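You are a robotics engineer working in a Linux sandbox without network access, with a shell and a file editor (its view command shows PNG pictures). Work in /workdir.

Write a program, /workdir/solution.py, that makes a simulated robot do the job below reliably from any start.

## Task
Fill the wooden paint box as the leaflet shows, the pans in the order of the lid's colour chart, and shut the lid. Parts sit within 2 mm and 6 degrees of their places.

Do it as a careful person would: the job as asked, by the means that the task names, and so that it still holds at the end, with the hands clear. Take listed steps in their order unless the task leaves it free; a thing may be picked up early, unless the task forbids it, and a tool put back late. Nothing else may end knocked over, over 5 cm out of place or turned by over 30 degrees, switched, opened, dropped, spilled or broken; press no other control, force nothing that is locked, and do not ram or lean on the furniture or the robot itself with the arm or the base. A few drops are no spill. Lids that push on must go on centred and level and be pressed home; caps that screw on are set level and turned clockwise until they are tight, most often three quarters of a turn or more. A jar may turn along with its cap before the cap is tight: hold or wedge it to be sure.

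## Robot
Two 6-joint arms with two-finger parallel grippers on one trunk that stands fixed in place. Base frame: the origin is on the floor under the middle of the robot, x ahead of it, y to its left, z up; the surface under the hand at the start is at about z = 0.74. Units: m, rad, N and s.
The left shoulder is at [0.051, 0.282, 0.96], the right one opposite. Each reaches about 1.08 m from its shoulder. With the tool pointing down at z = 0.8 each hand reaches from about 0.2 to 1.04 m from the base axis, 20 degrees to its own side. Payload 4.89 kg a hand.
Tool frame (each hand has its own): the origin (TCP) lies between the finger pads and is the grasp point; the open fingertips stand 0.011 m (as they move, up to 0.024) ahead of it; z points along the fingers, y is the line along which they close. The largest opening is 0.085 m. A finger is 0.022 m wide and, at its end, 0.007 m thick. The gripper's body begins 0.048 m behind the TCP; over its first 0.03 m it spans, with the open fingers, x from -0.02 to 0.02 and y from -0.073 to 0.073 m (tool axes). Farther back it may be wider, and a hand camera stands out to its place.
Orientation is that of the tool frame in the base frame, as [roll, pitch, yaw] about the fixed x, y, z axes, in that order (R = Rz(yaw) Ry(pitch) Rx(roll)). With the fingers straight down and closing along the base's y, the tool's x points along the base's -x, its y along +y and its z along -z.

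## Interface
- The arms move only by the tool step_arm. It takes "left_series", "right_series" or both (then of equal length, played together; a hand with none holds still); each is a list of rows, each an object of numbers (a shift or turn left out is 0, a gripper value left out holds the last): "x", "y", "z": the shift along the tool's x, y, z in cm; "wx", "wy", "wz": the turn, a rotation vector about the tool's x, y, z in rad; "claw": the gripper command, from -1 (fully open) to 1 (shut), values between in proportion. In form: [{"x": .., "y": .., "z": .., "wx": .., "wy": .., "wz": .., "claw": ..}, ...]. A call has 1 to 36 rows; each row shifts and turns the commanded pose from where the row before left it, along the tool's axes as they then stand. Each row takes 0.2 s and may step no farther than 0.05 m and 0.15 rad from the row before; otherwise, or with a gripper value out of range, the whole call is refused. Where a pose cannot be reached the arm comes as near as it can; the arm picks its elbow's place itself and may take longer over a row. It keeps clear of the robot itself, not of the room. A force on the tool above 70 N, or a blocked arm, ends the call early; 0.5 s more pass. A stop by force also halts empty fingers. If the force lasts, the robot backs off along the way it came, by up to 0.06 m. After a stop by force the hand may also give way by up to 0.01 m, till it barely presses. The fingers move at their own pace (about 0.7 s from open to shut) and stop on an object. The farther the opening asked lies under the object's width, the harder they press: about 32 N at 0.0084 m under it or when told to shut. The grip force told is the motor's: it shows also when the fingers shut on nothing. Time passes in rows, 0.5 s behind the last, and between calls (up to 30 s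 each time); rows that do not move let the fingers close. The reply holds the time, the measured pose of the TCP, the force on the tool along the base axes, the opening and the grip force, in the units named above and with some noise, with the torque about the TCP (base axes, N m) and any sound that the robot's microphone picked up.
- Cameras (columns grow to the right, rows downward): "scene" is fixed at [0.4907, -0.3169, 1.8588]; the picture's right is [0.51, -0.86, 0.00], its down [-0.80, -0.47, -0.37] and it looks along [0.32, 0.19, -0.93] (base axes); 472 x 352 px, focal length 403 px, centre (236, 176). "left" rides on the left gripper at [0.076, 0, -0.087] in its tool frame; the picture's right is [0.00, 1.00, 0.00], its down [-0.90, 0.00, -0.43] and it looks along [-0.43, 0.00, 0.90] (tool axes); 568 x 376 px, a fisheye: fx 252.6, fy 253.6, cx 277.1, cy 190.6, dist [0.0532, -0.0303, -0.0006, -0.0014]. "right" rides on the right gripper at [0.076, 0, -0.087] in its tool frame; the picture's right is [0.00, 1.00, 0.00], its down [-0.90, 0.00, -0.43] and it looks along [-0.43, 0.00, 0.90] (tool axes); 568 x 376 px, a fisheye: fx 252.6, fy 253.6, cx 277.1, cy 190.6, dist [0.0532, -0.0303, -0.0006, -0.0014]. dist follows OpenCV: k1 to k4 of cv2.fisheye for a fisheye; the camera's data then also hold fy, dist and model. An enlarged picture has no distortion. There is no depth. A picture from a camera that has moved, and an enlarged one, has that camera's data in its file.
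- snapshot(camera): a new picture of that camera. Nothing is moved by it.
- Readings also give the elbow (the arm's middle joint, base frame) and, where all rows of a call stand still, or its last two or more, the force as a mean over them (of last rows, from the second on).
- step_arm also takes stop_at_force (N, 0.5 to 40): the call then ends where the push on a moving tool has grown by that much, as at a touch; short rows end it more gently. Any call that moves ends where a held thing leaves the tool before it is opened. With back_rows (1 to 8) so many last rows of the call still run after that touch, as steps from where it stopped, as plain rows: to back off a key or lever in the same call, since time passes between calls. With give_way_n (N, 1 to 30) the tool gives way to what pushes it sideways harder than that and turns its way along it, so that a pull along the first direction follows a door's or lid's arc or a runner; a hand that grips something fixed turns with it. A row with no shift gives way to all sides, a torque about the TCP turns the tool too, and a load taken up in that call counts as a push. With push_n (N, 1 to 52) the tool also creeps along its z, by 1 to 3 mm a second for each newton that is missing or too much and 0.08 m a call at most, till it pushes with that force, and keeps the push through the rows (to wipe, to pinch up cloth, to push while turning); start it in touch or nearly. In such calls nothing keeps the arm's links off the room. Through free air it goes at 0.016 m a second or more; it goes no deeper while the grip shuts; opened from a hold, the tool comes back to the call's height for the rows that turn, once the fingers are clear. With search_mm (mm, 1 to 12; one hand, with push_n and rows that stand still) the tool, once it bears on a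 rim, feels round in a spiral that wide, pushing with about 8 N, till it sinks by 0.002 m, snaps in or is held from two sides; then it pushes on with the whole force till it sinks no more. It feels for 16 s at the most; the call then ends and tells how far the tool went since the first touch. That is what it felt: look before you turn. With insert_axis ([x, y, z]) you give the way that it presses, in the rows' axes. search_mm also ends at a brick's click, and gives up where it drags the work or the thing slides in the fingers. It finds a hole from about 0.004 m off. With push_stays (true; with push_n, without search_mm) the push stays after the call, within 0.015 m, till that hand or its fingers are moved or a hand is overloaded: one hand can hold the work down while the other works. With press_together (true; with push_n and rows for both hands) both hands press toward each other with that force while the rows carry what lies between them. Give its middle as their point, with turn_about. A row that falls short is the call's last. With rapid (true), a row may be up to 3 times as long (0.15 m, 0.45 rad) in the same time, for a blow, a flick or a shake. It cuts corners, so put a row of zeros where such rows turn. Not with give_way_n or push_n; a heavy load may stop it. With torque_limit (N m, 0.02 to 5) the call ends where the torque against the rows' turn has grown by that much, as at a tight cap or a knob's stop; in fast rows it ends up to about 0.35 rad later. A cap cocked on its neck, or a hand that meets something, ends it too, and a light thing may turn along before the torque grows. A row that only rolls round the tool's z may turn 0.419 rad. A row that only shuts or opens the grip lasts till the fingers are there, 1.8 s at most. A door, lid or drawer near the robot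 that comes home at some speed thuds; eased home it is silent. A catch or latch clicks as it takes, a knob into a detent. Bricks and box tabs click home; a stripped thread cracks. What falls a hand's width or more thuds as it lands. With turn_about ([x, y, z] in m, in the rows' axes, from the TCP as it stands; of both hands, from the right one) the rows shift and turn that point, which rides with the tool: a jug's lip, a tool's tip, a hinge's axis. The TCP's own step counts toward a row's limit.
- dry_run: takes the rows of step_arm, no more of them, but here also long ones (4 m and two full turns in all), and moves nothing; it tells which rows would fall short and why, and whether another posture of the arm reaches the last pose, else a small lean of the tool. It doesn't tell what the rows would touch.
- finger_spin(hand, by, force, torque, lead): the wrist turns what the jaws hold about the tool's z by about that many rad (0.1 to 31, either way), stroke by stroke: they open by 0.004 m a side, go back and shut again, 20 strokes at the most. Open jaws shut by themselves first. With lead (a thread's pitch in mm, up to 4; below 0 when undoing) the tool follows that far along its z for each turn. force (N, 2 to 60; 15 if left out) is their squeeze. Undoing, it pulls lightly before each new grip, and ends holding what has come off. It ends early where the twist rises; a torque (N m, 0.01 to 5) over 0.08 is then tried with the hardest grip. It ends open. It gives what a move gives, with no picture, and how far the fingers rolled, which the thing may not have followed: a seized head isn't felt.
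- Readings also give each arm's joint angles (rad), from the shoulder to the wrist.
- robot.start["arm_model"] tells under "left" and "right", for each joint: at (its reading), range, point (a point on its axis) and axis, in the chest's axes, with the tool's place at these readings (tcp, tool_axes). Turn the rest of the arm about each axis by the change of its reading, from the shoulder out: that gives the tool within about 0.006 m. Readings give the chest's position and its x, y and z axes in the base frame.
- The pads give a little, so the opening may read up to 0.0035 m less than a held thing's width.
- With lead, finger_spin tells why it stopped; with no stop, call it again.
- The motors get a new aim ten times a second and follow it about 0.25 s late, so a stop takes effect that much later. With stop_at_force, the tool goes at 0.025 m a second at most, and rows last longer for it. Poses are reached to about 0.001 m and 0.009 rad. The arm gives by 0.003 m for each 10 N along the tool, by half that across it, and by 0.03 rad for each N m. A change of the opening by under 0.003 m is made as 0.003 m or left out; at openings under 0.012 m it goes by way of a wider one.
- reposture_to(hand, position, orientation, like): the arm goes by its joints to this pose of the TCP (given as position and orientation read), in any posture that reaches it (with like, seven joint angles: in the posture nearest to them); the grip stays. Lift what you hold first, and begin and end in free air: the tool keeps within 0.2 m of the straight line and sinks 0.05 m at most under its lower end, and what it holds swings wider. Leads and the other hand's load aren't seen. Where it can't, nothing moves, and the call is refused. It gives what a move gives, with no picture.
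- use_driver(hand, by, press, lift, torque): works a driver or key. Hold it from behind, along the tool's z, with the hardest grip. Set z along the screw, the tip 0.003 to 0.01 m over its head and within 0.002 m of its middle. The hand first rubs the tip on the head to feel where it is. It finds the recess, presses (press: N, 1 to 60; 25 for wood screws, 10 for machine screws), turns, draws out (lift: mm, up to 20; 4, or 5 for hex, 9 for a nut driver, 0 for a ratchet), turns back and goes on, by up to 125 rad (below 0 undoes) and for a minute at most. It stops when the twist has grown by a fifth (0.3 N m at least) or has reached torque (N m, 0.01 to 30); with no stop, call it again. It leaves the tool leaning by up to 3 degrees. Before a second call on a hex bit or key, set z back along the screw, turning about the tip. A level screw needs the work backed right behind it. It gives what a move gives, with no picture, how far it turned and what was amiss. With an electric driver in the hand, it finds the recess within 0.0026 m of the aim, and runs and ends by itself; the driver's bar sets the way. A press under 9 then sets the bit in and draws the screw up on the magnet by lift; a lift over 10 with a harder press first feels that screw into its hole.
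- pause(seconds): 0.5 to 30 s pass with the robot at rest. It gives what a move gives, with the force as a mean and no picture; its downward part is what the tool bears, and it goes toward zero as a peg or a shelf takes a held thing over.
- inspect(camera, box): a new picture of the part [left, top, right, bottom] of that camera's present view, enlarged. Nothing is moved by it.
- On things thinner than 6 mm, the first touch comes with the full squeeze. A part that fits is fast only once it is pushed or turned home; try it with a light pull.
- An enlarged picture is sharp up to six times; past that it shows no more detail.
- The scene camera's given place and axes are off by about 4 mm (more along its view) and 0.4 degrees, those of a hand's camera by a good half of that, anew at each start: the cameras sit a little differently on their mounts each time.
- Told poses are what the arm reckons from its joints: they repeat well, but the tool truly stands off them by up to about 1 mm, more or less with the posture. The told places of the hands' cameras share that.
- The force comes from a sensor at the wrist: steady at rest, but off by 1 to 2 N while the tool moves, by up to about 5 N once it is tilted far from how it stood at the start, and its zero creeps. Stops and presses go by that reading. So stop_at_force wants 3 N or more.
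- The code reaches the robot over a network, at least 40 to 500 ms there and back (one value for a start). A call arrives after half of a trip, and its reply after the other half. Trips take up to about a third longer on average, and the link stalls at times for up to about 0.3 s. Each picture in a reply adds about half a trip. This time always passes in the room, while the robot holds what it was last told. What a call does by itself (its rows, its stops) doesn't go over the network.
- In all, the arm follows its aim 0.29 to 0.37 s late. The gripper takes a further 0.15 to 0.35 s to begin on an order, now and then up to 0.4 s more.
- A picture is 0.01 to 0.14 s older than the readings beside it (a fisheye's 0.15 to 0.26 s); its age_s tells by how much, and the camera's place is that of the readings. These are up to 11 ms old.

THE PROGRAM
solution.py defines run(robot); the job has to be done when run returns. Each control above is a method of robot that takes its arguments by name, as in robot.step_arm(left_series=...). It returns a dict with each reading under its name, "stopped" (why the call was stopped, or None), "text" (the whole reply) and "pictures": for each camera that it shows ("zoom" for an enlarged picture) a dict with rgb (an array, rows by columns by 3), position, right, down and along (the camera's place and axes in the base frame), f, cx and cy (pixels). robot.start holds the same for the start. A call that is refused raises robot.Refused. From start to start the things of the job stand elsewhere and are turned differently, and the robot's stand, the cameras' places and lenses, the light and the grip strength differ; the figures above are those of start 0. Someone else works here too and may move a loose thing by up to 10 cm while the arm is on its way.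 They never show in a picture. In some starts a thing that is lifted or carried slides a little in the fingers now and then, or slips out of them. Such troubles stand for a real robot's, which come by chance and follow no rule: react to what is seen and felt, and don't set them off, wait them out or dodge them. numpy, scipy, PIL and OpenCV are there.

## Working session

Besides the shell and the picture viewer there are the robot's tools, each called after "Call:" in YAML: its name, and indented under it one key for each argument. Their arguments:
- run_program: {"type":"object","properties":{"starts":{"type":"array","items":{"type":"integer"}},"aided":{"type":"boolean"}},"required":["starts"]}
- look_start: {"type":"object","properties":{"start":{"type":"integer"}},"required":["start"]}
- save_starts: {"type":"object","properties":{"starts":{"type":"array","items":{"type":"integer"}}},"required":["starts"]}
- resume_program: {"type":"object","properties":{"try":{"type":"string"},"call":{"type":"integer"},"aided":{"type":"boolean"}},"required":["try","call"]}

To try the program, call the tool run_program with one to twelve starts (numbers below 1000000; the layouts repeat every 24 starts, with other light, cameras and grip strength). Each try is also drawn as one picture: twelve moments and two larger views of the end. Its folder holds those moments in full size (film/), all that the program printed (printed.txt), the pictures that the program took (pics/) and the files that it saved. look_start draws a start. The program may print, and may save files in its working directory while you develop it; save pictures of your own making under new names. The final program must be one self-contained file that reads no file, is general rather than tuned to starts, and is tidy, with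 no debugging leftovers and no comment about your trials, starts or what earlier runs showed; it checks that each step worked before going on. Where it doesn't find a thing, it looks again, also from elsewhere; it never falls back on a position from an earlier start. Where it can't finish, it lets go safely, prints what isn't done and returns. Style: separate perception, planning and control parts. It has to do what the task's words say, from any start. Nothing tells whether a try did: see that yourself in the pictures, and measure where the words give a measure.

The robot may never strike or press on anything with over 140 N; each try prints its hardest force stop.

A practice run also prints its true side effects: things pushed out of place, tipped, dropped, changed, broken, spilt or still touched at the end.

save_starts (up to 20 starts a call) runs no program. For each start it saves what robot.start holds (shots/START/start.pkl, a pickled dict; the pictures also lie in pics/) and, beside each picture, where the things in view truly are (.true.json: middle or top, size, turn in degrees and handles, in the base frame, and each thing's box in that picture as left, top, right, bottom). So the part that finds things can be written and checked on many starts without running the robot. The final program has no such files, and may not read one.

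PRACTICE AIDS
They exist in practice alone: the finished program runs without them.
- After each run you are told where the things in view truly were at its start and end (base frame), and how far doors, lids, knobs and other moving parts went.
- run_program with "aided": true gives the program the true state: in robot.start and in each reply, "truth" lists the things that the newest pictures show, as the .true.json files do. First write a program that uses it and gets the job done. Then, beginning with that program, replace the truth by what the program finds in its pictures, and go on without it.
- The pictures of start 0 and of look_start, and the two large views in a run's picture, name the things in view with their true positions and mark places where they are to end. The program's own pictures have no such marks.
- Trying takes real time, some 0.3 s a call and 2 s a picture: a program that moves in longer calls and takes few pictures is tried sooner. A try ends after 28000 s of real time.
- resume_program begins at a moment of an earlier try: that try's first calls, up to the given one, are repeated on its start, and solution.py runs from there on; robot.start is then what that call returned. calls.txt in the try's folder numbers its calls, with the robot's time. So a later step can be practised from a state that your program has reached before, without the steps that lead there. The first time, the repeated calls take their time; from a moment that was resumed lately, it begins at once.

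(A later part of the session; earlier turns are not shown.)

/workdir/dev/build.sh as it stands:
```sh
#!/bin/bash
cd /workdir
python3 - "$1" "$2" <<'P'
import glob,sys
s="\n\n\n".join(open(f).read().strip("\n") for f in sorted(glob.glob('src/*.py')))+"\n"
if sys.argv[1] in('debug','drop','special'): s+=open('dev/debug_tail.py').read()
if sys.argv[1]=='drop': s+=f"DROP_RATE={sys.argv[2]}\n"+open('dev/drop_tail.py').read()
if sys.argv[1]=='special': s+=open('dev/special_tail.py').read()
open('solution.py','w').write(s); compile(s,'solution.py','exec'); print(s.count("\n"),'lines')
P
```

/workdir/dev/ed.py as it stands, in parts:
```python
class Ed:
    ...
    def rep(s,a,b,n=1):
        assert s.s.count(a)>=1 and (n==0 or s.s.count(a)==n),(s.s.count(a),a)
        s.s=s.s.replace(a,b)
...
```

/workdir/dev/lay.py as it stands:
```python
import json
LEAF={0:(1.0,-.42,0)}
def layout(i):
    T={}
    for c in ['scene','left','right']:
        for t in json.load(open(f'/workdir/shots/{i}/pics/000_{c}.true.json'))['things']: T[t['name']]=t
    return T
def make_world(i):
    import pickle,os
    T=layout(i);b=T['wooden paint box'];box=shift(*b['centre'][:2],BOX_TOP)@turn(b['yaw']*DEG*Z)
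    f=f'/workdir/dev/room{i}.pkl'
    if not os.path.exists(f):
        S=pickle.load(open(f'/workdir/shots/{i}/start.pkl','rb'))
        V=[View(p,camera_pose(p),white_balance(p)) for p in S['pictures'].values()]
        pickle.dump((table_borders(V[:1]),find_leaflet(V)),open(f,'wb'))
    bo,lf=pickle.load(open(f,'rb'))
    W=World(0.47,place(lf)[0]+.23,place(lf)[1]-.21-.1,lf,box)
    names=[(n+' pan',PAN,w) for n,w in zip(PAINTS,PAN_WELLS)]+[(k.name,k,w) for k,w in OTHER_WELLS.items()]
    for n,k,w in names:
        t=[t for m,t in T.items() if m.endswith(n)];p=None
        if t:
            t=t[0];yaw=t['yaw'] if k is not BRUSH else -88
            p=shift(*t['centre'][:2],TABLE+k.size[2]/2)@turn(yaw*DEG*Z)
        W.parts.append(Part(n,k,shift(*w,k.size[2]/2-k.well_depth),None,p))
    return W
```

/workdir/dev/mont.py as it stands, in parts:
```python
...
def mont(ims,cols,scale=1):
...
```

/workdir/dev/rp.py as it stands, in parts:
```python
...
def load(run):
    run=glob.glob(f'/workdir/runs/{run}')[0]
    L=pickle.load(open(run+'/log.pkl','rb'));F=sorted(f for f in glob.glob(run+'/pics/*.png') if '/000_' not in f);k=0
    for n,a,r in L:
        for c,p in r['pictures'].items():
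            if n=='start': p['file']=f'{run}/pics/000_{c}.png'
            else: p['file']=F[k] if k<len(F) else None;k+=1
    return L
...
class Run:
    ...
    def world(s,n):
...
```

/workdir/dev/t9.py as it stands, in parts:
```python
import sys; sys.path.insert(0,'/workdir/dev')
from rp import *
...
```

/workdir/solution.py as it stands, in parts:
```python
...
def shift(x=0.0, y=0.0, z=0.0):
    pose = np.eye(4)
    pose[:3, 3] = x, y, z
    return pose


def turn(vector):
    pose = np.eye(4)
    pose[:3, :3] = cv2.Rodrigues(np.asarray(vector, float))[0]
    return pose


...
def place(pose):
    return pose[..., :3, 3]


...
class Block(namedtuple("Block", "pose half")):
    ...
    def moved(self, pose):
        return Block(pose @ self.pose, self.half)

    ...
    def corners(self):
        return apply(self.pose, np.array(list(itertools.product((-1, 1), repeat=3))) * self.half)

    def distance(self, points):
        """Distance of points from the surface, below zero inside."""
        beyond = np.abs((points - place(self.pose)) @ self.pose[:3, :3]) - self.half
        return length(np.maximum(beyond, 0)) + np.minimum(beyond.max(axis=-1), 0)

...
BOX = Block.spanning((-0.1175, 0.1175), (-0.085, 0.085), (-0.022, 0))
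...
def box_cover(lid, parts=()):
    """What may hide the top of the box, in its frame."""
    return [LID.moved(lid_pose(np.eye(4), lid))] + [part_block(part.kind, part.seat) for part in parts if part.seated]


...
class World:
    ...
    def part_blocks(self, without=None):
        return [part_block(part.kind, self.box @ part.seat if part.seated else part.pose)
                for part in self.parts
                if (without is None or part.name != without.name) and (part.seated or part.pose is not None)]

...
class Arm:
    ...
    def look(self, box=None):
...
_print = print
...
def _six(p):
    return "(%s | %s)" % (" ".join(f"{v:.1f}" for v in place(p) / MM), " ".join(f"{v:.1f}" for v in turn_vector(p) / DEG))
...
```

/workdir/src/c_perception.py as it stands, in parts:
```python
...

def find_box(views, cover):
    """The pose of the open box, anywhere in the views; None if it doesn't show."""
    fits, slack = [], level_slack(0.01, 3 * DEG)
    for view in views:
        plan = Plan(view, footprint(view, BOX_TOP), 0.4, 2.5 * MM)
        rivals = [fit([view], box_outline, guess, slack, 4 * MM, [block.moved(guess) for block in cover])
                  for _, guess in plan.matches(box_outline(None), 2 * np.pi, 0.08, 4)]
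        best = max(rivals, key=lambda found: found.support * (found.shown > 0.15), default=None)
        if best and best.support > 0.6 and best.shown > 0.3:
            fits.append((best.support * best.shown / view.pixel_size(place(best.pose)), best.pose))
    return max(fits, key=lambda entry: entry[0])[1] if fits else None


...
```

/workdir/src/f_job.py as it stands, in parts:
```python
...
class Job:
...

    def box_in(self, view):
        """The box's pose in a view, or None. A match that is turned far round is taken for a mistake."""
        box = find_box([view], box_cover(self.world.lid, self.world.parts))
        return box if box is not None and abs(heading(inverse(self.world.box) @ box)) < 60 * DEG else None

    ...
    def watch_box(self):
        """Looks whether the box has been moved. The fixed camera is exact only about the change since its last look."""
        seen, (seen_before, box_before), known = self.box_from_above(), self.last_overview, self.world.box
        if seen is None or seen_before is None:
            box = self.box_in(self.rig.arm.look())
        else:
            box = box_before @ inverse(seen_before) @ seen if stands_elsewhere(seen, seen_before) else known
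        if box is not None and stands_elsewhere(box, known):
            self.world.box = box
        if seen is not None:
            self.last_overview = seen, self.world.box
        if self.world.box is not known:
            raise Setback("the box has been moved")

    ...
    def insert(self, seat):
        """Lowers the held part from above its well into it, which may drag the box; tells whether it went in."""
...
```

View /tmp/m3.png

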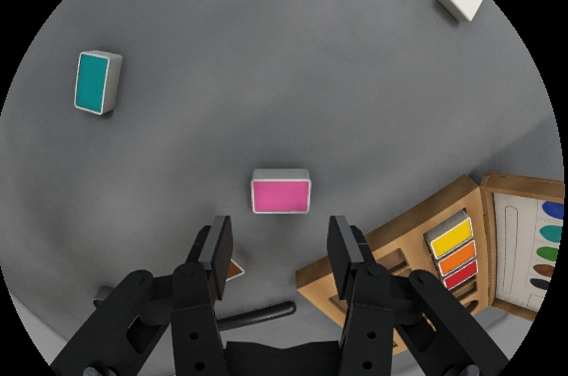

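```bash
cd /workdir; cat > /tmp/e.py <<'E'
import sys; sys.path.insert(0,'/workdir/dev')
from ed import Ed
with Ed('src/c_perception.py') as e:
    e.rep('def find_box(views, cover):','def find_box(views, cover, least_support=0.6):')
    e.rep('best.support > 0.6 and best.shown > 0.3','best.support > least_support and best.shown > 0.3')
with Ed('src/f_job.py') as e:
    e.rep('def box_in(self, view):','def box_in(self, view, least_support=0.6):')
    e.rep('box_cover(self.world.lid, self.world.parts))','box_cover(self.world.lid, self.world.parts), least_support)')
    e.rep('self.box_in(self.rig.arm.look())','self.box_in(self.rig.arm.look(), least_support=0.85)')
E
python /tmp/e.py; cat > dev/fake_tail.py <<'E'

# ---- makes the program believe that the box stood elsewhere at the survey ----
_survey = Job.survey
def _survey_fake(job):
    _survey(job)
    W, rng = job.world, np.random.default_rng()
    for _ in range(500):
        a, r, w = rng.uniform(0, 2 * np.pi), rng.uniform(0.03, 0.1), rng.uniform(-.3, .3)
        d = shift(r * np.cos(a), r * np.sin(a)) @ turn(w * Z)
        B = BOX.moved(W.box @ d)
        if all(B.distance(b.corners()).min() > 0.003 for b in W.part_blocks()) and place(W.box @ d)[0] < 0.9: break
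    _print("fake", _six(d))
    seen, box = job.last_overview
    W.box = W.box @ d
    job.last_overview = (None if seen is None else seen @ d), W.box
    return True
Job.survey = _survey_fake
E
dev/build.sh debug; cat dev/fake_tail.py >> solution.py
```

```text
2280 lines
```

Call:
run_program:
  starts: [121,124,133,135,138,142]

```text
start 121: the program ran to its end; ended at 127 s after 41 calls; force stops 0; side effects: none; picture: runs/023_start121/film.png
truly, at the start (base frame, m): wooden paint box middle [0.803, -0.18, 0.751], turned -87.0 degrees; large green pan middle [0.715, 0.171, 0.748], turned 95.0 degrees; large red pan middle [1.009, -0.075, 0.748], turned -83.0 degrees; large blue pan middle [0.654, -0.151, 0.748], turned -173.0 degrees; large yellow pan middle [0.667, 0.016, 0.748], turned -84.0 degrees; large black pan middle [0.628, -0.067, 0.748], turned 13.0 degrees; large pink pan middle [0.755, -0.009, 0.748], turned -113.0 degrees; large brown pan middle [0.58, -0.198, 0.748], turned 5.0 degrees; large teal pan middle [0.612, -0.456, 0.748], turned -35.0 degrees; large orange pan middle [0.644, -0.281, 0.748], turned 112.0 degrees; large purple pan middle [0.896, -0.426, 0.748], turned 103.0 degrees; steel water cup middle [0.712, -0.435, 0.751], turned -39.0 degrees; white wax block middle [0.782, 0.068, 0.747], turned 175.0 degrees; travel brush middle [0.809, -0.418, 0.747], turned 177.0 degrees
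truly, at the end (base frame, m): wooden paint box middle [0.803, -0.18, 0.751], turned -87.0 degrees; large green pan middle [0.715, 0.171, 0.748], turned 95.0 degrees; large red pan middle [1.009, -0.075, 0.748], turned -83.0 degrees; large blue pan middle [0.654, -0.151, 0.748], turned -173.0 degrees; large yellow pan middle [0.667, 0.016, 0.748], turned -84.0 degrees; large black pan middle [0.628, -0.067, 0.748], turned 13.0 degrees; large pink pan middle [0.755, -0.009, 0.748], turned -113.0 degrees; large brown pan middle [0.58, -0.198, 0.748], turned 5.0 degrees; large teal pan middle [0.612, -0.456, 0.748], turned -35.0 degrees; large orange pan middle [0.644, -0.281, 0.748], turned 112.0 degrees; large purple pan middle [0.896, -0.426, 0.748], turned 103.0 degrees; steel water cup middle [0.712, -0.435, 0.751], turned -39.0 degrees; white wax block middle [0.782, 0.068, 0.747], turned 175.0 degrees; travel brush middle [0.809, -0.418, 0.747], turned 177.0 degrees
truly, parts that move: paint box lid turns from 0 (shut) to 125 (open) degrees: 125 at the start, 125 to 125 on the way, 125 at the end
fake (-36.8 92.1 0.0 | 0.0 0.0 -6.9)
[31] Trying again: no hand gets at the red pan.
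[41] Trying again: no hand gets at the lid.
[41] Trying again: no hand gets at the lid.
[41] Trying again: no hand gets at the lid.
[41] Trying again: no hand gets at the lid.
[41] Trying again: no hand gets at the lid.
[41] Trying again: no hand gets at the lid.
[41] Trying again: no hand gets at the lid.
[41] Trying again: no hand gets at the lid.
[41] Trying again: no hand gets at the lid.
[41] Trying again: no hand gets at the lid.
[41] Trying again: no hand gets at the lid.
[41] Trying again: no hand gets at the lid.
[41] Trying again: no hand gets at the lid.
[41] Trying again: no hand gets at the lid.
[41] Trying again: no hand gets at the lid.
[41] Trying again: no hand gets at the lid.
[41] Trying again: no hand gets at the lid.
[41] Trying again: no hand gets at the lid.
[41] Trying again: no hand gets at the lid.
[41] Trying again: no hand gets at the lid.
[41] Trying again: no hand gets at the lid.
[41] Trying again: no hand gets at the lid.
[41] Trying again: no hand gets at the lid.
[41] Giving up: a step failed time and again (Defeat). Traceback (most recent call last):
  File "solution.py", line 2170, in run
    step()
    ~~~~^^
  File "solution.py", line 1771, in do
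    self.persist(self.bring_out, part)
    ~~~~~~~~~~~~^^^^^^^^^^^^^^^^^^^^^^
  File "solution.py", line 1789, in persist
    raise Defeat("a step failed time and again")
<run_path>.Defeat: a step failed time and again

[42] Not done: the yellow pan isn't in its place; the orange pan isn't in its place; the red pan isn't in its place; the pink pan isn't in its place; the purple pan isn't in its place; the blue pan isn't in its place; the teal pan isn't in its place; the green pan isn't in its place; the brown pan isn't in its place; the black pan isn't in its place; the wax block isn't in its place; the water cup isn't in its place; the brush isn't in its place; the lid isn't shut.
cpu 79s sim 127s calls 42

start 124: the program ran to its end; ended at 583 s after 285 calls; force stops 0; side effects: none; picture: runs/023_start124/film.png
truly, at the start (base frame, m): wooden paint box middle [0.882, -0.094, 0.751], turned 3.0 degrees; large green pan middle [0.57, 0.205, 0.748], turned -79.0 degrees; large red pan middle [0.779, 0.064, 0.748], turned 82.0 degrees; large blue pan middle [0.639, 0.156, 0.748], turned -96.0 degrees; large black pan middle [0.815, 0.175, 0.748], turned -145.0 degrees; large pink pan middle [0.687, -0.149, 0.748], turned 147.0 degrees; large brown pan middle [0.72, -0.232, 0.748], turned -180.0 degrees; large teal pan middle [0.551, -0.203, 0.748], turned 35.0 degrees; large orange pan middle [0.624, -0.292, 0.748], turned 22.0 degrees; large purple pan middle [0.782, -0.451, 0.748], turned 51.0 degrees; steel water cup middle [0.705, -0.407, 0.751], turned 95.0 degrees; white wax block middle [0.629, 0.032, 0.747], turned 117.0 degrees; travel brush middle [0.801, -0.296, 0.747], turned 146.0 degrees; paint box leaflet middle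 [1.013, -0.499, 0.873], turned -79.0 degrees; paint box lid middle [0.875, 0.05, 0.824], turned to 125.0 degrees (shut 0.0, open 125.0)
truly, at the end (base frame, m): wooden paint box middle [0.882, -0.094, 0.751], turned 3.0 degrees; large green pan middle [0.853, -0.11, 0.763], turned -177.0 degrees; large red pan middle [0.85, -0.048, 0.763], turned -177.0 degrees; large blue pan middle [0.791, -0.113, 0.763], turned -177.0 degrees; large yellow pan middle [0.788, -0.051, 0.763], turned 3.0 degrees; large black pan middle [0.915, -0.107, 0.763], turned 3.0 degrees; large pink pan middle [0.88, -0.046, 0.763], turned -177.0 degrees; large brown pan middle [0.884, -0.108, 0.763], turned -177.0 degrees; large teal pan middle [0.822, -0.112, 0.763], turned 3.0 degrees; large orange pan middle [0.819, -0.05, 0.763], turned 3.0 degrees; large purple pan middle [0.911, -0.045, 0.763], turned 3.0 degrees; steel water cup middle [0.963, -0.044, 0.761], turned 143.0 degrees; white wax block middle [0.966, -0.104, 0.764], turned 3.0 degrees; travel brush middle [0.885, -0.156, 0.765], turned -111.0 degrees
truly, parts that move: paint box lid turns from 0 (shut) to 125 (open) degrees: 125 at the start, -0 to 125 on the way, -0 at the end
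fake (-5.4 -32.1 0.0 | 0.0 0.0 -14.0)
[33] Trying again: the box has been moved.
[62] Trying again: the yellow pan isn't where it was.
[286] The box is filled and shut.
cpu 70s sim 583s calls 286

start 133: the program ran to its end; ended at 586 s after 287 calls; force stops 0; side effects: none; picture: runs/023_start133/film.png
truly, at the start (base frame, m): wooden paint box middle [0.715, -0.064, 0.751], turned -21.0 degrees; large green pan middle [0.67, 0.273, 0.748], turned -131.0 degrees; large red pan middle [0.733, 0.243, 0.748], turned 69.0 degrees; large blue pan middle [0.732, 0.126, 0.748], turned -40.0 degrees; large yellow pan middle [0.949, 0.044, 0.748], turned 156.0 degrees; large black pan middle [0.546, 0.138, 0.748], turned 162.0 degrees; large pink pan middle [0.821, 0.183, 0.748], turned -122.0 degrees; large brown pan middle [0.895, -0.306, 0.748], turned 90.0 degrees; large teal pan middle [0.472, -0.189, 0.748], turned -177.0 degrees; large orange pan middle [0.777, -0.24, 0.748], turned 71.0 degrees; large purple pan middle [0.753, -0.406, 0.748], turned -74.0 degrees; steel water cup middle [0.679, -0.388, 0.751], turned 45.0 degrees; white wax block middle [0.812, 0.28, 0.747], turned 40.0 degrees; travel brush middle [0.837, -0.33, 0.747], turned 161.0 degrees; paint box lid middle [0.767, 0.07, 0.824], turned to 125.0 degrees (shut 0.0, open 125.0); paint box leaflet middle [1.053, -0.318, 0.873], turned -95.0 degrees
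truly, at the end (base frame, m): wooden paint box middle [0.715, -0.065, 0.751], turned -21.0 degrees; large green pan middle [0.682, -0.067, 0.763], turned 159.0 degrees; large red pan middle [0.704, -0.009, 0.763], turned 159.0 degrees; large blue pan middle [0.624, -0.045, 0.763], turned -21.0 degrees; large yellow pan middle [0.647, 0.013, 0.763], turned 159.0 degrees; large black pan middle [0.74, -0.09, 0.763], turned 159.0 degrees; large pink pan middle [0.733, -0.02, 0.763], turned -21.0 degrees; large brown pan middle [0.711, -0.078, 0.763], turned 159.0 degrees; large teal pan middle [0.653, -0.056, 0.763], turned 159.0 degrees; large orange pan middle [0.676, 0.002, 0.763], turned -21.0 degrees; large purple pan middle [0.762, -0.032, 0.763], turned -21.0 degrees; steel water cup middle [0.809, -0.052, 0.761], turned 114.0 degrees; white wax block middle [0.787, -0.108, 0.764], turned -21.0 degrees; travel brush middle [0.693, -0.123, 0.765], turned -136.0 degrees
truly, parts that move: paint box lid turns from 0 (shut) to 125 (open) degrees: 125 at the start, -0 to 125 on the way, -0 at the end
fake (-73.5 1.6 0.0 | 0.0 0.0 -8.3)
[33] Trying again: the box has been moved.
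[288] The box is filled and shut.
cpu 62s sim 586s calls 288

start 135: the program ran to its end; ended at 638 s after 287 calls; force stops 0; side effects: none; picture: runs/023_start135/film.png
truly, at the start (base frame, m): wooden paint box middle [0.699, -0.112, 0.751], turned 13.0 degrees; large green pan middle [0.986, -0.009, 0.748], turned 137.0 degrees; large red pan middle [0.909, -0.085, 0.748], turned -54.0 degrees; large blue pan middle [0.909, 0.09, 0.748], turned 86.0 degrees; large yellow pan middle [0.604, 0.156, 0.748], turned 102.0 degrees; large black pan middle [0.75, 0.041, 0.748], turned -40.0 degrees; large pink pan middle [0.781, 0.139, 0.748], turned -49.0 degrees; large brown pan middle [0.793, -0.411, 0.748], turned -20.0 degrees; large teal pan middle [0.88, -0.574, 0.748], turned -109.0 degrees; large orange pan middle [0.601, -0.428, 0.748], turned -94.0 degrees; large purple pan middle [0.854, -0.287, 0.748], turned -116.0 degrees; steel water cup middle [0.76, -0.305, 0.751], turned 170.0 degrees; white wax block middle [0.594, 0.075, 0.747], turned -51.0 degrees; travel brush middle [0.843, -0.416, 0.747], turned 152.0 degrees; paint box lid middle [0.667, 0.029, 0.824], turned to 125.0 degrees (shut 0.0, open 125.0)
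truly, at the end (base frame, m): wooden paint box middle [0.68, -0.126, 0.751], turned 7.0 degrees; large green pan middle [0.652, -0.143, 0.763], turned -173.0 degrees; large red pan middle [0.645, -0.081, 0.763], turned 7.0 degrees; large blue pan middle [0.591, -0.15, 0.763], turned -173.0 degrees; large yellow pan middle [0.583, -0.089, 0.763], turned -173.0 degrees; large black pan middle [0.714, -0.136, 0.763], turned 7.0 degrees; large pink pan middle [0.676, -0.077, 0.763], turned 7.0 degrees; large brown pan middle [0.683, -0.14, 0.763], turned 7.0 degrees; large teal pan middle [0.622, -0.147, 0.763], turned 7.0 degrees; large orange pan middle [0.614, -0.085, 0.763], turned 7.0 degrees; large purple pan middle [0.707, -0.074, 0.763], turned -173.0 degrees; steel water cup middle [0.757, -0.07, 0.761], turned -65.0 degrees; white wax block middle [0.765, -0.13, 0.764], turned 7.0 degrees; travel brush middle [0.688, -0.187, 0.765], turned -108.0 degrees
truly, parts that move: paint box lid turns from 0 (shut) to 125 (open) degrees: 125 at the start, -0 to 125 on the way, -0 at the end
fake (-77.9 -41.0 0.0 | 0.0 0.0 -0.4)
[33] Trying again: the box has been moved.
[240] Trying again: the water cup isn't where it was.
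[288] The box is filled and shut.
cpu 72s sim 638s calls 288

start 138: the program ran to its end; ended at 758 s after 343 calls; force stops 0; side effects: none; picture: runs/023_start138/film.png
truly, at the start (base frame, m): wooden paint box middle [0.795, 0.032, 0.751], turned -7.0 degrees; large green pan middle [0.584, 0.076, 0.748], turned -10.0 degrees; large red pan middle [0.761, 0.202, 0.748], turned 129.0 degrees; large blue pan middle [1.004, 0.222, 0.748], turned -40.0 degrees; large yellow pan middle [0.693, 0.28, 0.748], turned -167.0 degrees; large black pan middle [0.92, 0.24, 0.748], turned 49.0 degrees; large pink pan middle [0.761, 0.277, 0.748], turned -140.0 degrees; large brown pan middle [0.613, -0.148, 0.748], turned -155.0 degrees; large teal pan middle [0.588, -0.033, 0.748], turned 139.0 degrees; large orange pan middle [0.725, -0.298, 0.748], turned 102.0 degrees; large purple pan middle [0.627, -0.251, 0.748], turned 169.0 degrees; steel water cup middle [0.887, -0.309, 0.751], turned 78.0 degrees; white wax block middle [0.879, 0.171, 0.747], turned -113.0 degrees; travel brush middle [0.771, -0.166, 0.747], turned 131.0 degrees; paint box lid middle [0.813, 0.176, 0.824], turned to 125.0 degrees (shut 0.0, open 125.0)
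truly, at the end (base frame, m): wooden paint box middle [0.801, 0.029, 0.751], turned -11.0 degrees; large green pan middle [0.769, 0.021, 0.763], turned -10.0 degrees; large blue pan middle [0.708, 0.032, 0.763], turned -11.0 degrees; large black pan middle [0.83, 0.009, 0.763], turned -10.0 degrees; large pink pan middle [0.812, 0.076, 0.763], turned -11.0 degrees; large brown pan middle [0.799, 0.015, 0.763], turned 169.0 degrees; large teal pan middle [0.738, 0.027, 0.763], turned 169.0 degrees; large purple pan middle [0.841, 0.07, 0.763], turned 169.0 degrees; steel water cup middle [0.892, 0.058, 0.761], turned 127.0 degrees; white wax block middle [0.88, 0.0, 0.764], turned -11.0 degrees; travel brush middle [0.789, -0.032, 0.765], turned -126.0 degrees
truly, parts that move: paint box lid turns from 0 (shut) to 125 (open) degrees: 125 at the start, -0 to 125 on the way, -0 at the end
fake (24.1 -19.3 0.0 | 0.0 0.0 -8.5)
[33] Trying again: the box has been moved.
[195] Trying again: the black pan isn't where it was.
[218] Trying again: a part slipped out of the fingers.
[344] The box is filled and shut.
cpu 101s sim 758s calls 344

start 142: the program ran to its end; ended at 664 s after 333 calls; force stops 0; side effects: none; picture: runs/023_start142/film.png
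truly, at the start (base frame, m): wooden paint box middle [0.732, -0.038, 0.751], turned -16.0 degrees; large green pan middle [0.534, -0.133, 0.748], turned 104.0 degrees; large red pan middle [0.702, 0.172, 0.748], turned -35.0 degrees; large blue pan middle [0.916, 0.085, 0.748], turned 40.0 degrees; large yellow pan middle [0.871, 0.238, 0.748], turned -12.0 degrees; large black pan middle [0.8, 0.131, 0.748], turned 96.0 degrees; large pink pan middle [0.98, 0.127, 0.748], turned 61.0 degrees; large brown pan middle [0.764, -0.457, 0.748], turned -75.0 degrees; large teal pan middle [0.591, -0.326, 0.748], turned 50.0 degrees; large orange pan middle [0.635, -0.214, 0.748], turned -142.0 degrees; large purple pan middle [0.908, -0.031, 0.748], turned -57.0 degrees; steel water cup middle [0.721, -0.395, 0.751], turned -166.0 degrees; white wax block middle [0.816, -0.242, 0.747], turned -94.0 degrees; travel brush middle [0.718, -0.265, 0.747], turned 141.0 degrees; paint box lid middle [0.772, 0.101, 0.824], turned to 125.0 degrees (shut 0.0, open 125.0)
truly, at the end (base frame, m): wooden paint box middle [0.732, -0.038, 0.751], turned -16.0 degrees; large green pan middle [0.7, -0.044, 0.763], turned 164.0 degrees; large red pan middle [0.716, 0.016, 0.763], turned -16.0 degrees; large blue pan middle [0.64, -0.027, 0.763], turned -16.0 degrees; large yellow pan middle [0.657, 0.033, 0.763], turned -16.0 degrees; large black pan middle [0.759, -0.06, 0.763], turned 165.0 degrees; large pink pan middle [0.746, 0.007, 0.763], turned -16.0 degrees; large brown pan middle [0.73, -0.052, 0.763], turned -16.0 degrees; large teal pan middle [0.67, -0.035, 0.763], turned -16.0 degrees; large orange pan middle [0.687, 0.024, 0.763], turned 164.0 degrees; large purple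 pan middle [0.776, -0.001, 0.763], turned 164.0 degrees; steel water cup middle [0.825, -0.017, 0.761], turned -92.0 degrees; white wax block middle [0.808, -0.074, 0.764], turned 164.0 degrees; travel brush middle [0.716, -0.098, 0.765], turned -130.0 degrees
truly, parts that move: paint box lid turns from 0 (shut) to 125 (open) degrees: 125 at the start, -0 to 125 on the way, -0 at the end
fake (-33.6 -57.2 0.0 | 0.0 0.0 9.7)
[43] Trying again: the box isn't where it was.
[334] The box is filled and shut.
cpu 71s sim 664s calls 334
```

```bash
cd /workdir; for s in 135 138; do echo == $s; grep -E "fit_box|wiggle|lid_angle|LEAD" runs/023_start$s/trace.txt | awk '{ if ($3=="fit_box") print $1,$NF; else print $1,$3,$4,$(NF-2),$(NF-1),$NF}' | cut -c1-60 | paste - - - -; done; echo == 142; sed -n 1,30p runs/023_start142/trace.txt | grep -v distinct | cut -c1-120; echo == 121; sed -n 5,22p runs/023_start121/trace.txt | cut -c1-120; cat dev/t8.py | head -60
```

```text
== 135
[43 687.8,-118.8,761.7@6.5	[48 687.7,-118.8,761.9@6.5	[58 687.9,-116.6,762.3@6.8	[63 687.9,-116.7,762.2@6.9
[72 688.0,-117.0,762.4@6.8	[77 687.9,-117.0,762.7@6.8	[87 687.8,-118.4,761.8@6.5	[90 wiggle_down the the measured one
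[93 684.6,-120.7,761.7@6.3	[103 684.7,-119.3,761.9@6.8	[106 wiggle_down the the measured one	[109 683.5,-122.0,762.1@6.9
[119 683.1,-123.8,761.9@6.5	[124 683.0,-123.7,761.9@6.5	[134 683.0,-122.4,762.6@6.8	[137 wiggle_down the the measured one
[140 680.7,-124.4,762.1@7.1	[160 680.4,-124.3,762.1@7.1	[165 680.6,-124.3,762.0@7.1	[174 680.6,-124.6,762.2@7.3
[179 680.7,-124.5,762.2@7.3	[179 LEAD_LID 125 125 -> 82	[187 lid_angle 82.41251525191213 0.75 max 0.75	[201 LEAD_LID 82 82 -> 125
[208 lid_angle 124.47805311577706 0.65 max 1.00	[217 680.6,-125.7,761.8@6.9	[222 680.7,-125.7,761.9@6.9	[231 680.9,-125.4,762.0@6.8
[236 680.7,-125.7,761.9@6.8	[251 680.7,-124.3,762.0@7.0	[256 680.8,-124.3,762.0@7.1	[267 680.5,-124.5,762.0@7.1
[273 680.4,-124.5,761.9@7.2	[275 680.6,-124.8,761.9@7.1	[275 LEAD_LID 124 124 -> 0	[284 lid_angle 0.017833603267421557 0.98 max 1.00
== 138
[44 802.6,29.1,762.5@-11.1	[49 802.5,29.0,762.4@-11.1	[58 802.9,29.1,762.2@-11.2	[63 802.6,29.4,762.4@-11.2
[63 LEAD_LID 125 125 -> 82	[71 lid_angle 82.18747744470421 0.73 max 0.73	[82 LEAD_LID 82 82 -> 125	[89 lid_angle 125.08231552837648 0.60 max 1.00
[98 802.8,28.7,760.9@-11.2	[103 802.6,28.6,761.0@-11.2	[113 802.6,28.8,761.1@-11.0	[116 wiggle_down the the measured one
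[119 801.3,28.5,761.1@-11.0	[128 801.0,28.4,760.9@-11.1	[133 801.5,28.4,761.1@-11.1	[143 801.2,28.6,761.4@-10.9
[148 801.1,28.7,761.5@-10.9	[157 801.2,28.5,760.9@-10.9	[162 801.3,28.6,760.7@-10.9	[171 801.6,28.4,760.5@-10.9
[176 801.4,28.5,761.0@-10.9	[186 801.6,28.8,761.7@-11.1	[191 801.2,29.0,761.8@-11.1	[204 LEAD_LID 125 125 -> 82
[211 lid_angle 82.38849184606758 0.66 max 0.84	[236 LEAD_LID 82 82 -> 125	[243 lid_angle 125.03599541367223 0.59 max 1.00	[252 801.3,28.3,760.7@-10.9
[257 801.5,28.3,760.9@-10.9	[257 LEAD_LID 125 125 -> 82	[264 lid_angle 82.3691287965516 0.69 max 0.78	[275 LEAD_LID 82 82 -> 125
[282 lid_angle 125.27174746406376 0.59 max 1.00	[291 801.1,28.3,760.8@-10.9	[296 801.4,28.0,760.7@-10.9	[306 801.3,29.1,761.9@-10.8
[311 801.2,29.3,761.6@-10.9	[322 801.5,29.0,761.9@-10.9	[328 801.6,28.7,761.9@-11.0	[330 801.6,28.4,762.2@-11.1
[330 LEAD_LID 125 125 -> 0	[340 lid_angle -0.21890346412737138 0.98 max 0.98		
== 142
[4 5s] calibrated_mount sup 1.00(1.6 0.0 2.1 | 0.0 0.0 0.0)
[18 22s] calibrated_mount sup 1.00(-1.2 0.2 -0.8 | 0.0 -0.0 -0.0)
[30 36s] find_box 732.0,-39.9,762.0@-16.0
[30 36s] read_chart usual
[31 36s] find_box False
[33 64s] find_box False
[34 64s] find_box False
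[35 64s] PICK yellow pan left tilt 0 w38 o50 
[41 81s] fit_box sup 0.17 0.15 None
[41 81s] SEARCH_BOX PRINT
[43 83s] find_box 731.7,-39.8,762.0@-15.9
[43 83s] PRINT Trying again: the box isn't where it was.
[46 90s] RELEASE off (-0.6 0.3 -0.1 | 0.1 0.1 -0.0) w 38.1 F [-0.3  0.2  2.6]
[51 102s] find_box False
[52 102s] find_box False
[53 102s] PICK yellow pan right tilt 0 w38 o50 
[59 113s] fit_box sup 1.00 1.00 (0.5 1.6 -0.9 | -0.0 0.0 0.2) 732.6,-38.4,761.1@-15.7
[59 113s] fit_held sup 1.00 1.00 max 1.00 (-0.1 0.0 0.2 | 0.0 0.1 0.2)
[61 118s] RELEASE off (0.3 0.0 -0.0 | 0.1 0.3 0.3) w 38.1 F [ 0.  -0.4  0.4]
[64 121s] fit_box sup 0.98 0.98 (-0.9 -0.1 -0.9 | -0.0 0.0 0.0) 732.4,-38.3,761.1@-15.7
[64 121s] fit_seated yellow pan True sup 1.00 (0.5 0.2 0.0 | 0.0 0.0 -0.3)
[66 124s] find_box False
[67 124s] find_box False
[68 124s] PICK orange pan right tilt 0 w38 o50 
[74 136s] fit_box sup 0.96 0.96 (-0.1 -0.1 -0.8 | 0.0 0.2 -0.1) 732.3,-38.4,761.2@-15.9
[74 136s] fit_held sup 1.00 1.00 max 1.00 (0.1 -0.0 0.3 | 0.0 0.1 0.1)
== 121
[31 38s] find_box 799.2,-178.1,762.0@-86.9
[31 38s] distinct blue pan 653.7,-151.3,748.0@6.8 q439; wax block 783.3,66.1,747.0@175.3 q431; brown pan 581.0,-199.4,74
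[31 38s] DRAG_OUT red pan PRINT
[31 38s] PRINT Trying again: no hand gets at the red pan.
[31 38s] SEARCH red pan [ 1.008 -0.077  0.748]
[31 38s] find_fallen  None
[33 73s] distinct 
[33 73s] distinct 
[35 78s] distinct wax block 783.1,67.7,747.0@174.5 q322
[35 78s] distinct None 801.9,59.2,770.0@83.1 q1
[41 92s] find_fallen sup 0.41 0.33 max 1.00 None
[41 92s] LEAD_LID 125 -> 82
[41 92s] PRINT Trying again: no hand gets at the lid.
[41 92s] SEARCH red pan [ 1.008 -0.077  0.748]
[41 92s] find_fallen  None
[41 92s] LEAD_LID 125 -> 82
[41 92s] PRINT Trying again: no hand gets at the lid.
[41 92s] SEARCH red pan [ 1.008 -0.077  0.748]
"""Moved parts: can the planner get at them?"""
import time,sys
for f in 'a_common b_shapes c_perception d_planning'.split(): exec(open(f'/workdir/src/{f}.py').read())
exec(open('/workdir/dev/lay.py').read())
np.set_printoptions(precision=3,suppress=True)
rng=np.random.default_rng(int(sys.argv[1]));t0=time.time();n=0;bad=0
while time.time()-t0<float(sys.argv[2]):
    i=rng.integers(24);W=make_world(i);k=rng.integers(13);p=W.parts[k]
    if p.pose is None: continue
    for q in W.parts[:k]: q.seated=True
    a=rng.uniform(0,2*np.pi);p.pose=shift(*rng.uniform(.05,.1)*np.array([np.cos(a),np.sin(a)]))@p.pose
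    P=surface_points(part_block(p.kind,p.pose),5*MM)
    if min(b.distance(P).min() for b in W.part_blocks(p)+W.tall_blocks()+[BOX.moved(W.box)])<.01 or P[:,0].min()<W.front: continue
    n+=1;lid=lid_for(W,p);msg=None
    if lid is None: msg='NOGRASP drag '+str(plan_drag(W,p) is not None)
    else:
        W.lid=lid;tr=plan_transfer(W,p);tool=p.pose@tr.grasp.tool
        tg=tr.spot if tr.spot is not None else W.box@tr.seat
        if Space(W,tr.side).route(parked(tr.side),approach(tool)[0],tr.grasp.opening) is None: msg='ROUTE'
        elif Space(W,tr.side,p).route(lift(tool,p.kind,p.pose)[-1],descent(tg@tr.grasp.tool,p.kind.size[2])[0],tr.grasp.width,part_block(p.kind,inverse(tr.grasp.tool))) is None: msg='ROUTE LOAD'
    if msg: bad+=1;print(i,p.name,msg,place(p.pose)[:2],round(heading(p.pose)/DEG),'box',apply(inverse(W.box),place(p.pose))[:2],'leaflet',apply(inverse(W.leaflet),place(p.pose))[:2],flush=True)
print(bad,'of',n)
```

```bash
cd /workdir; python - <<'E'
import json,glob,cv2,sys
sys.path.insert(0,'dev'); from mont import mont
F=[f for f in sorted(glob.glob('runs/023_start142/pics/*zoom.json')) if json.load(open(f))['position'][2]>1.3]
cv2.imwrite('/tmp/m3.png',mont([cv2.imread('runs/023_start142/pics/000_scene.png')]+[cv2.imread(f[:-4]+'png') for f in F[:5]],3,0.7))
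E
for s in 124 133 135 138 142; do echo $s $(grep -c "find_box False" runs/023_start$s/trace.txt) $(grep -c "find_box" runs/023_start$s/trace.txt); done; cat dev/lay.py
```

```text
124 14 29
133 13 28
135 1 24
138 2 30
142 33 42
import json
LEAF={0:(1.0,-.42,0)}
def layout(i):
    T={}
    for c in ['scene','left','right']:
        for t in json.load(open(f'/workdir/shots/{i}/pics/000_{c}.true.json'))['things']: T[t['name']]=t
    return T
def make_world(i):
    import pickle,os
    T=layout(i);b=T['wooden paint box'];box=shift(*b['centre'][:2],BOX_TOP)@turn(b['yaw']*DEG*Z)
    f=f'/workdir/dev/room{i}.pkl'
    if not os.path.exists(f):
        S=pickle.load(open(f'/workdir/shots/{i}/start.pkl','rb'))
        V=[View(p,camera_pose(p),white_balance(p)) for p in S['pictures'].values()]
        pickle.dump((table_borders(V[:1]),find_leaflet(V)),open(f,'wb'))
    bo,lf=pickle.load(open(f,'rb'))
    W=World(0.47,place(lf)[0]+.23,place(lf)[1]-.21-.1,lf,box)
    names=[(n+' pan',PAN,w) for n,w in zip(PAINTS,PAN_WELLS)]+[(k.name,k,w) for k,w in OTHER_WELLS.items()]
    for n,k,w in names:
        t=[t for m,t in T.items() if m.endswith(n)];p=None
        if t:
            t=t[0];yaw=t['yaw'] if k is not BRUSH else -88
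            p=shift(*t['centre'][:2],TABLE+k.size[2]/2)@turn(yaw*DEG*Z)
        W.parts.append(Part(n,k,shift(*w,k.size[2]/2-k.well_depth),None,p))
    return W
```

View /tmp/m3.png

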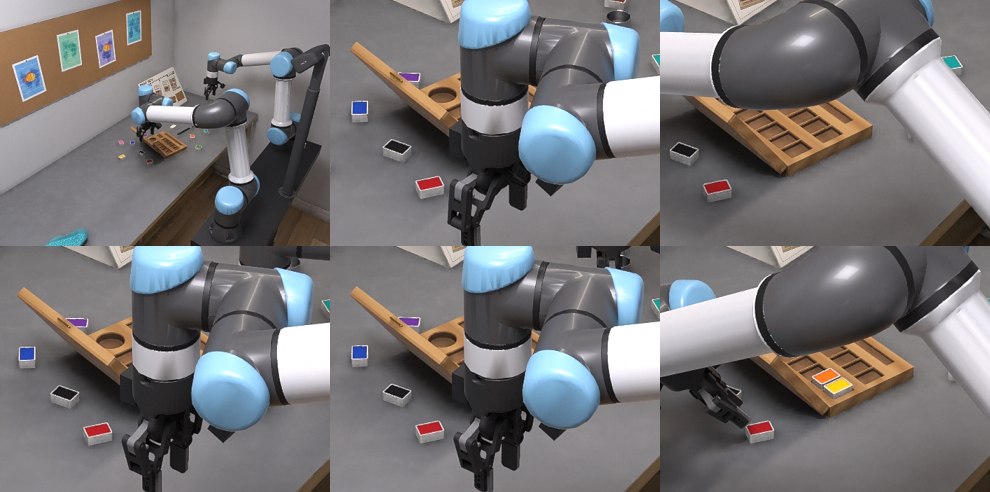

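```bash
cd /workdir; python - <<'E'
import json,glob,cv2,sys
sys.path.insert(0,'dev'); from mont import mont
ims=[]
for s in (124,133):
    F=[f for f in sorted(glob.glob(f'runs/023_start{s}/pics/*zoom.json')) if json.load(open(f))['position'][2]>1.2]
    ims+=[cv2.imread(f'runs/023_start{s}/pics/000_scene.png')]+[cv2.imread(f[:-4]+'png') for f in F[0:18:2]]
cv2.imwrite('/tmp/m3.png',mont(ims,5,0.5))
E
for s in 124 133; do grep find_box runs/023_start$s/trace.txt | awk '{printf "%s %s; ", $1, $4}'; echo; done; grep -n "footprint(" src/*.py
```

```text
[30 881.9,-97.0,762.0@3.2; [31 889.0,-90.9,762.0@3.3; [33 889.1,-90.8,762.0@3.3; [35 889.0,-90.9,762.0@3.3; [42 889.0,-90.9,762.0@3.3; [53 889.0,-90.9,762.0@3.3; [60 False; [61 False; [67 False; [68 False; [82 889.0,-90.9,762.0@3.3; [97 889.1,-90.9,762.0@3.3; [109 False; [110 False; [124 False; [125 False; [139 889.0,-90.9,762.0@3.3; [153 False; [154 False; [168 889.0,-90.9,762.0@3.3; [182 False; [183 False; [197 889.0,-90.9,762.0@3.3; [212 889.0,-91.0,762.0@3.3; [228 False; [229 False; [243 888.9,-90.9,762.0@3.3; [257 888.8,-91.0,762.0@3.3; [276 888.7,-90.9,762.0@3.2; 
[30 714.2,-64.9,762.0@-21.3; [31 708.4,-46.9,762.0@-21.5; [33 708.3,-46.9,762.0@-21.6; [36 708.4,-46.9,762.0@-21.5; [43 False; [44 False; [55 False; [56 715.6,-64.8,762.0@-21.5; [63 708.3,-46.9,762.0@-21.5; [78 708.4,-46.9,762.0@-21.5; [93 False; [94 False; [108 False; [109 False; [125 708.3,-46.8,762.0@-21.5; [141 False; [142 False; [154 708.2,-47.6,762.0@-21.6; [168 708.5,-47.7,762.0@-21.6; [183 False; [184 False; [199 708.6,-47.7,762.0@-21.6; [214 707.6,-47.2,762.0@-21.8; [228 False; [229 False; [244 709.0,-47.8,762.0@-21.5; [258 709.1,-47.8,762.0@-21.5; [278 709.0,-48.1,762.0@-21.5; 
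src/c_perception.py:364:def footprint(view, height):
src/c_perception.py:432:        plan = Plan(view, footprint(view, BOX_TOP), 0.4, 2.5 * MM)
src/c_perception.py:570:    floor, radius, blockers = footprint(view, TABLE), min(0.3, 1.1 * (view.eye[2] - TABLE)), world.blockers()
src/c_perception.py:606:        guesses = guesses_for(view, world, part, kind, footprint(view, height), 0.2)
```

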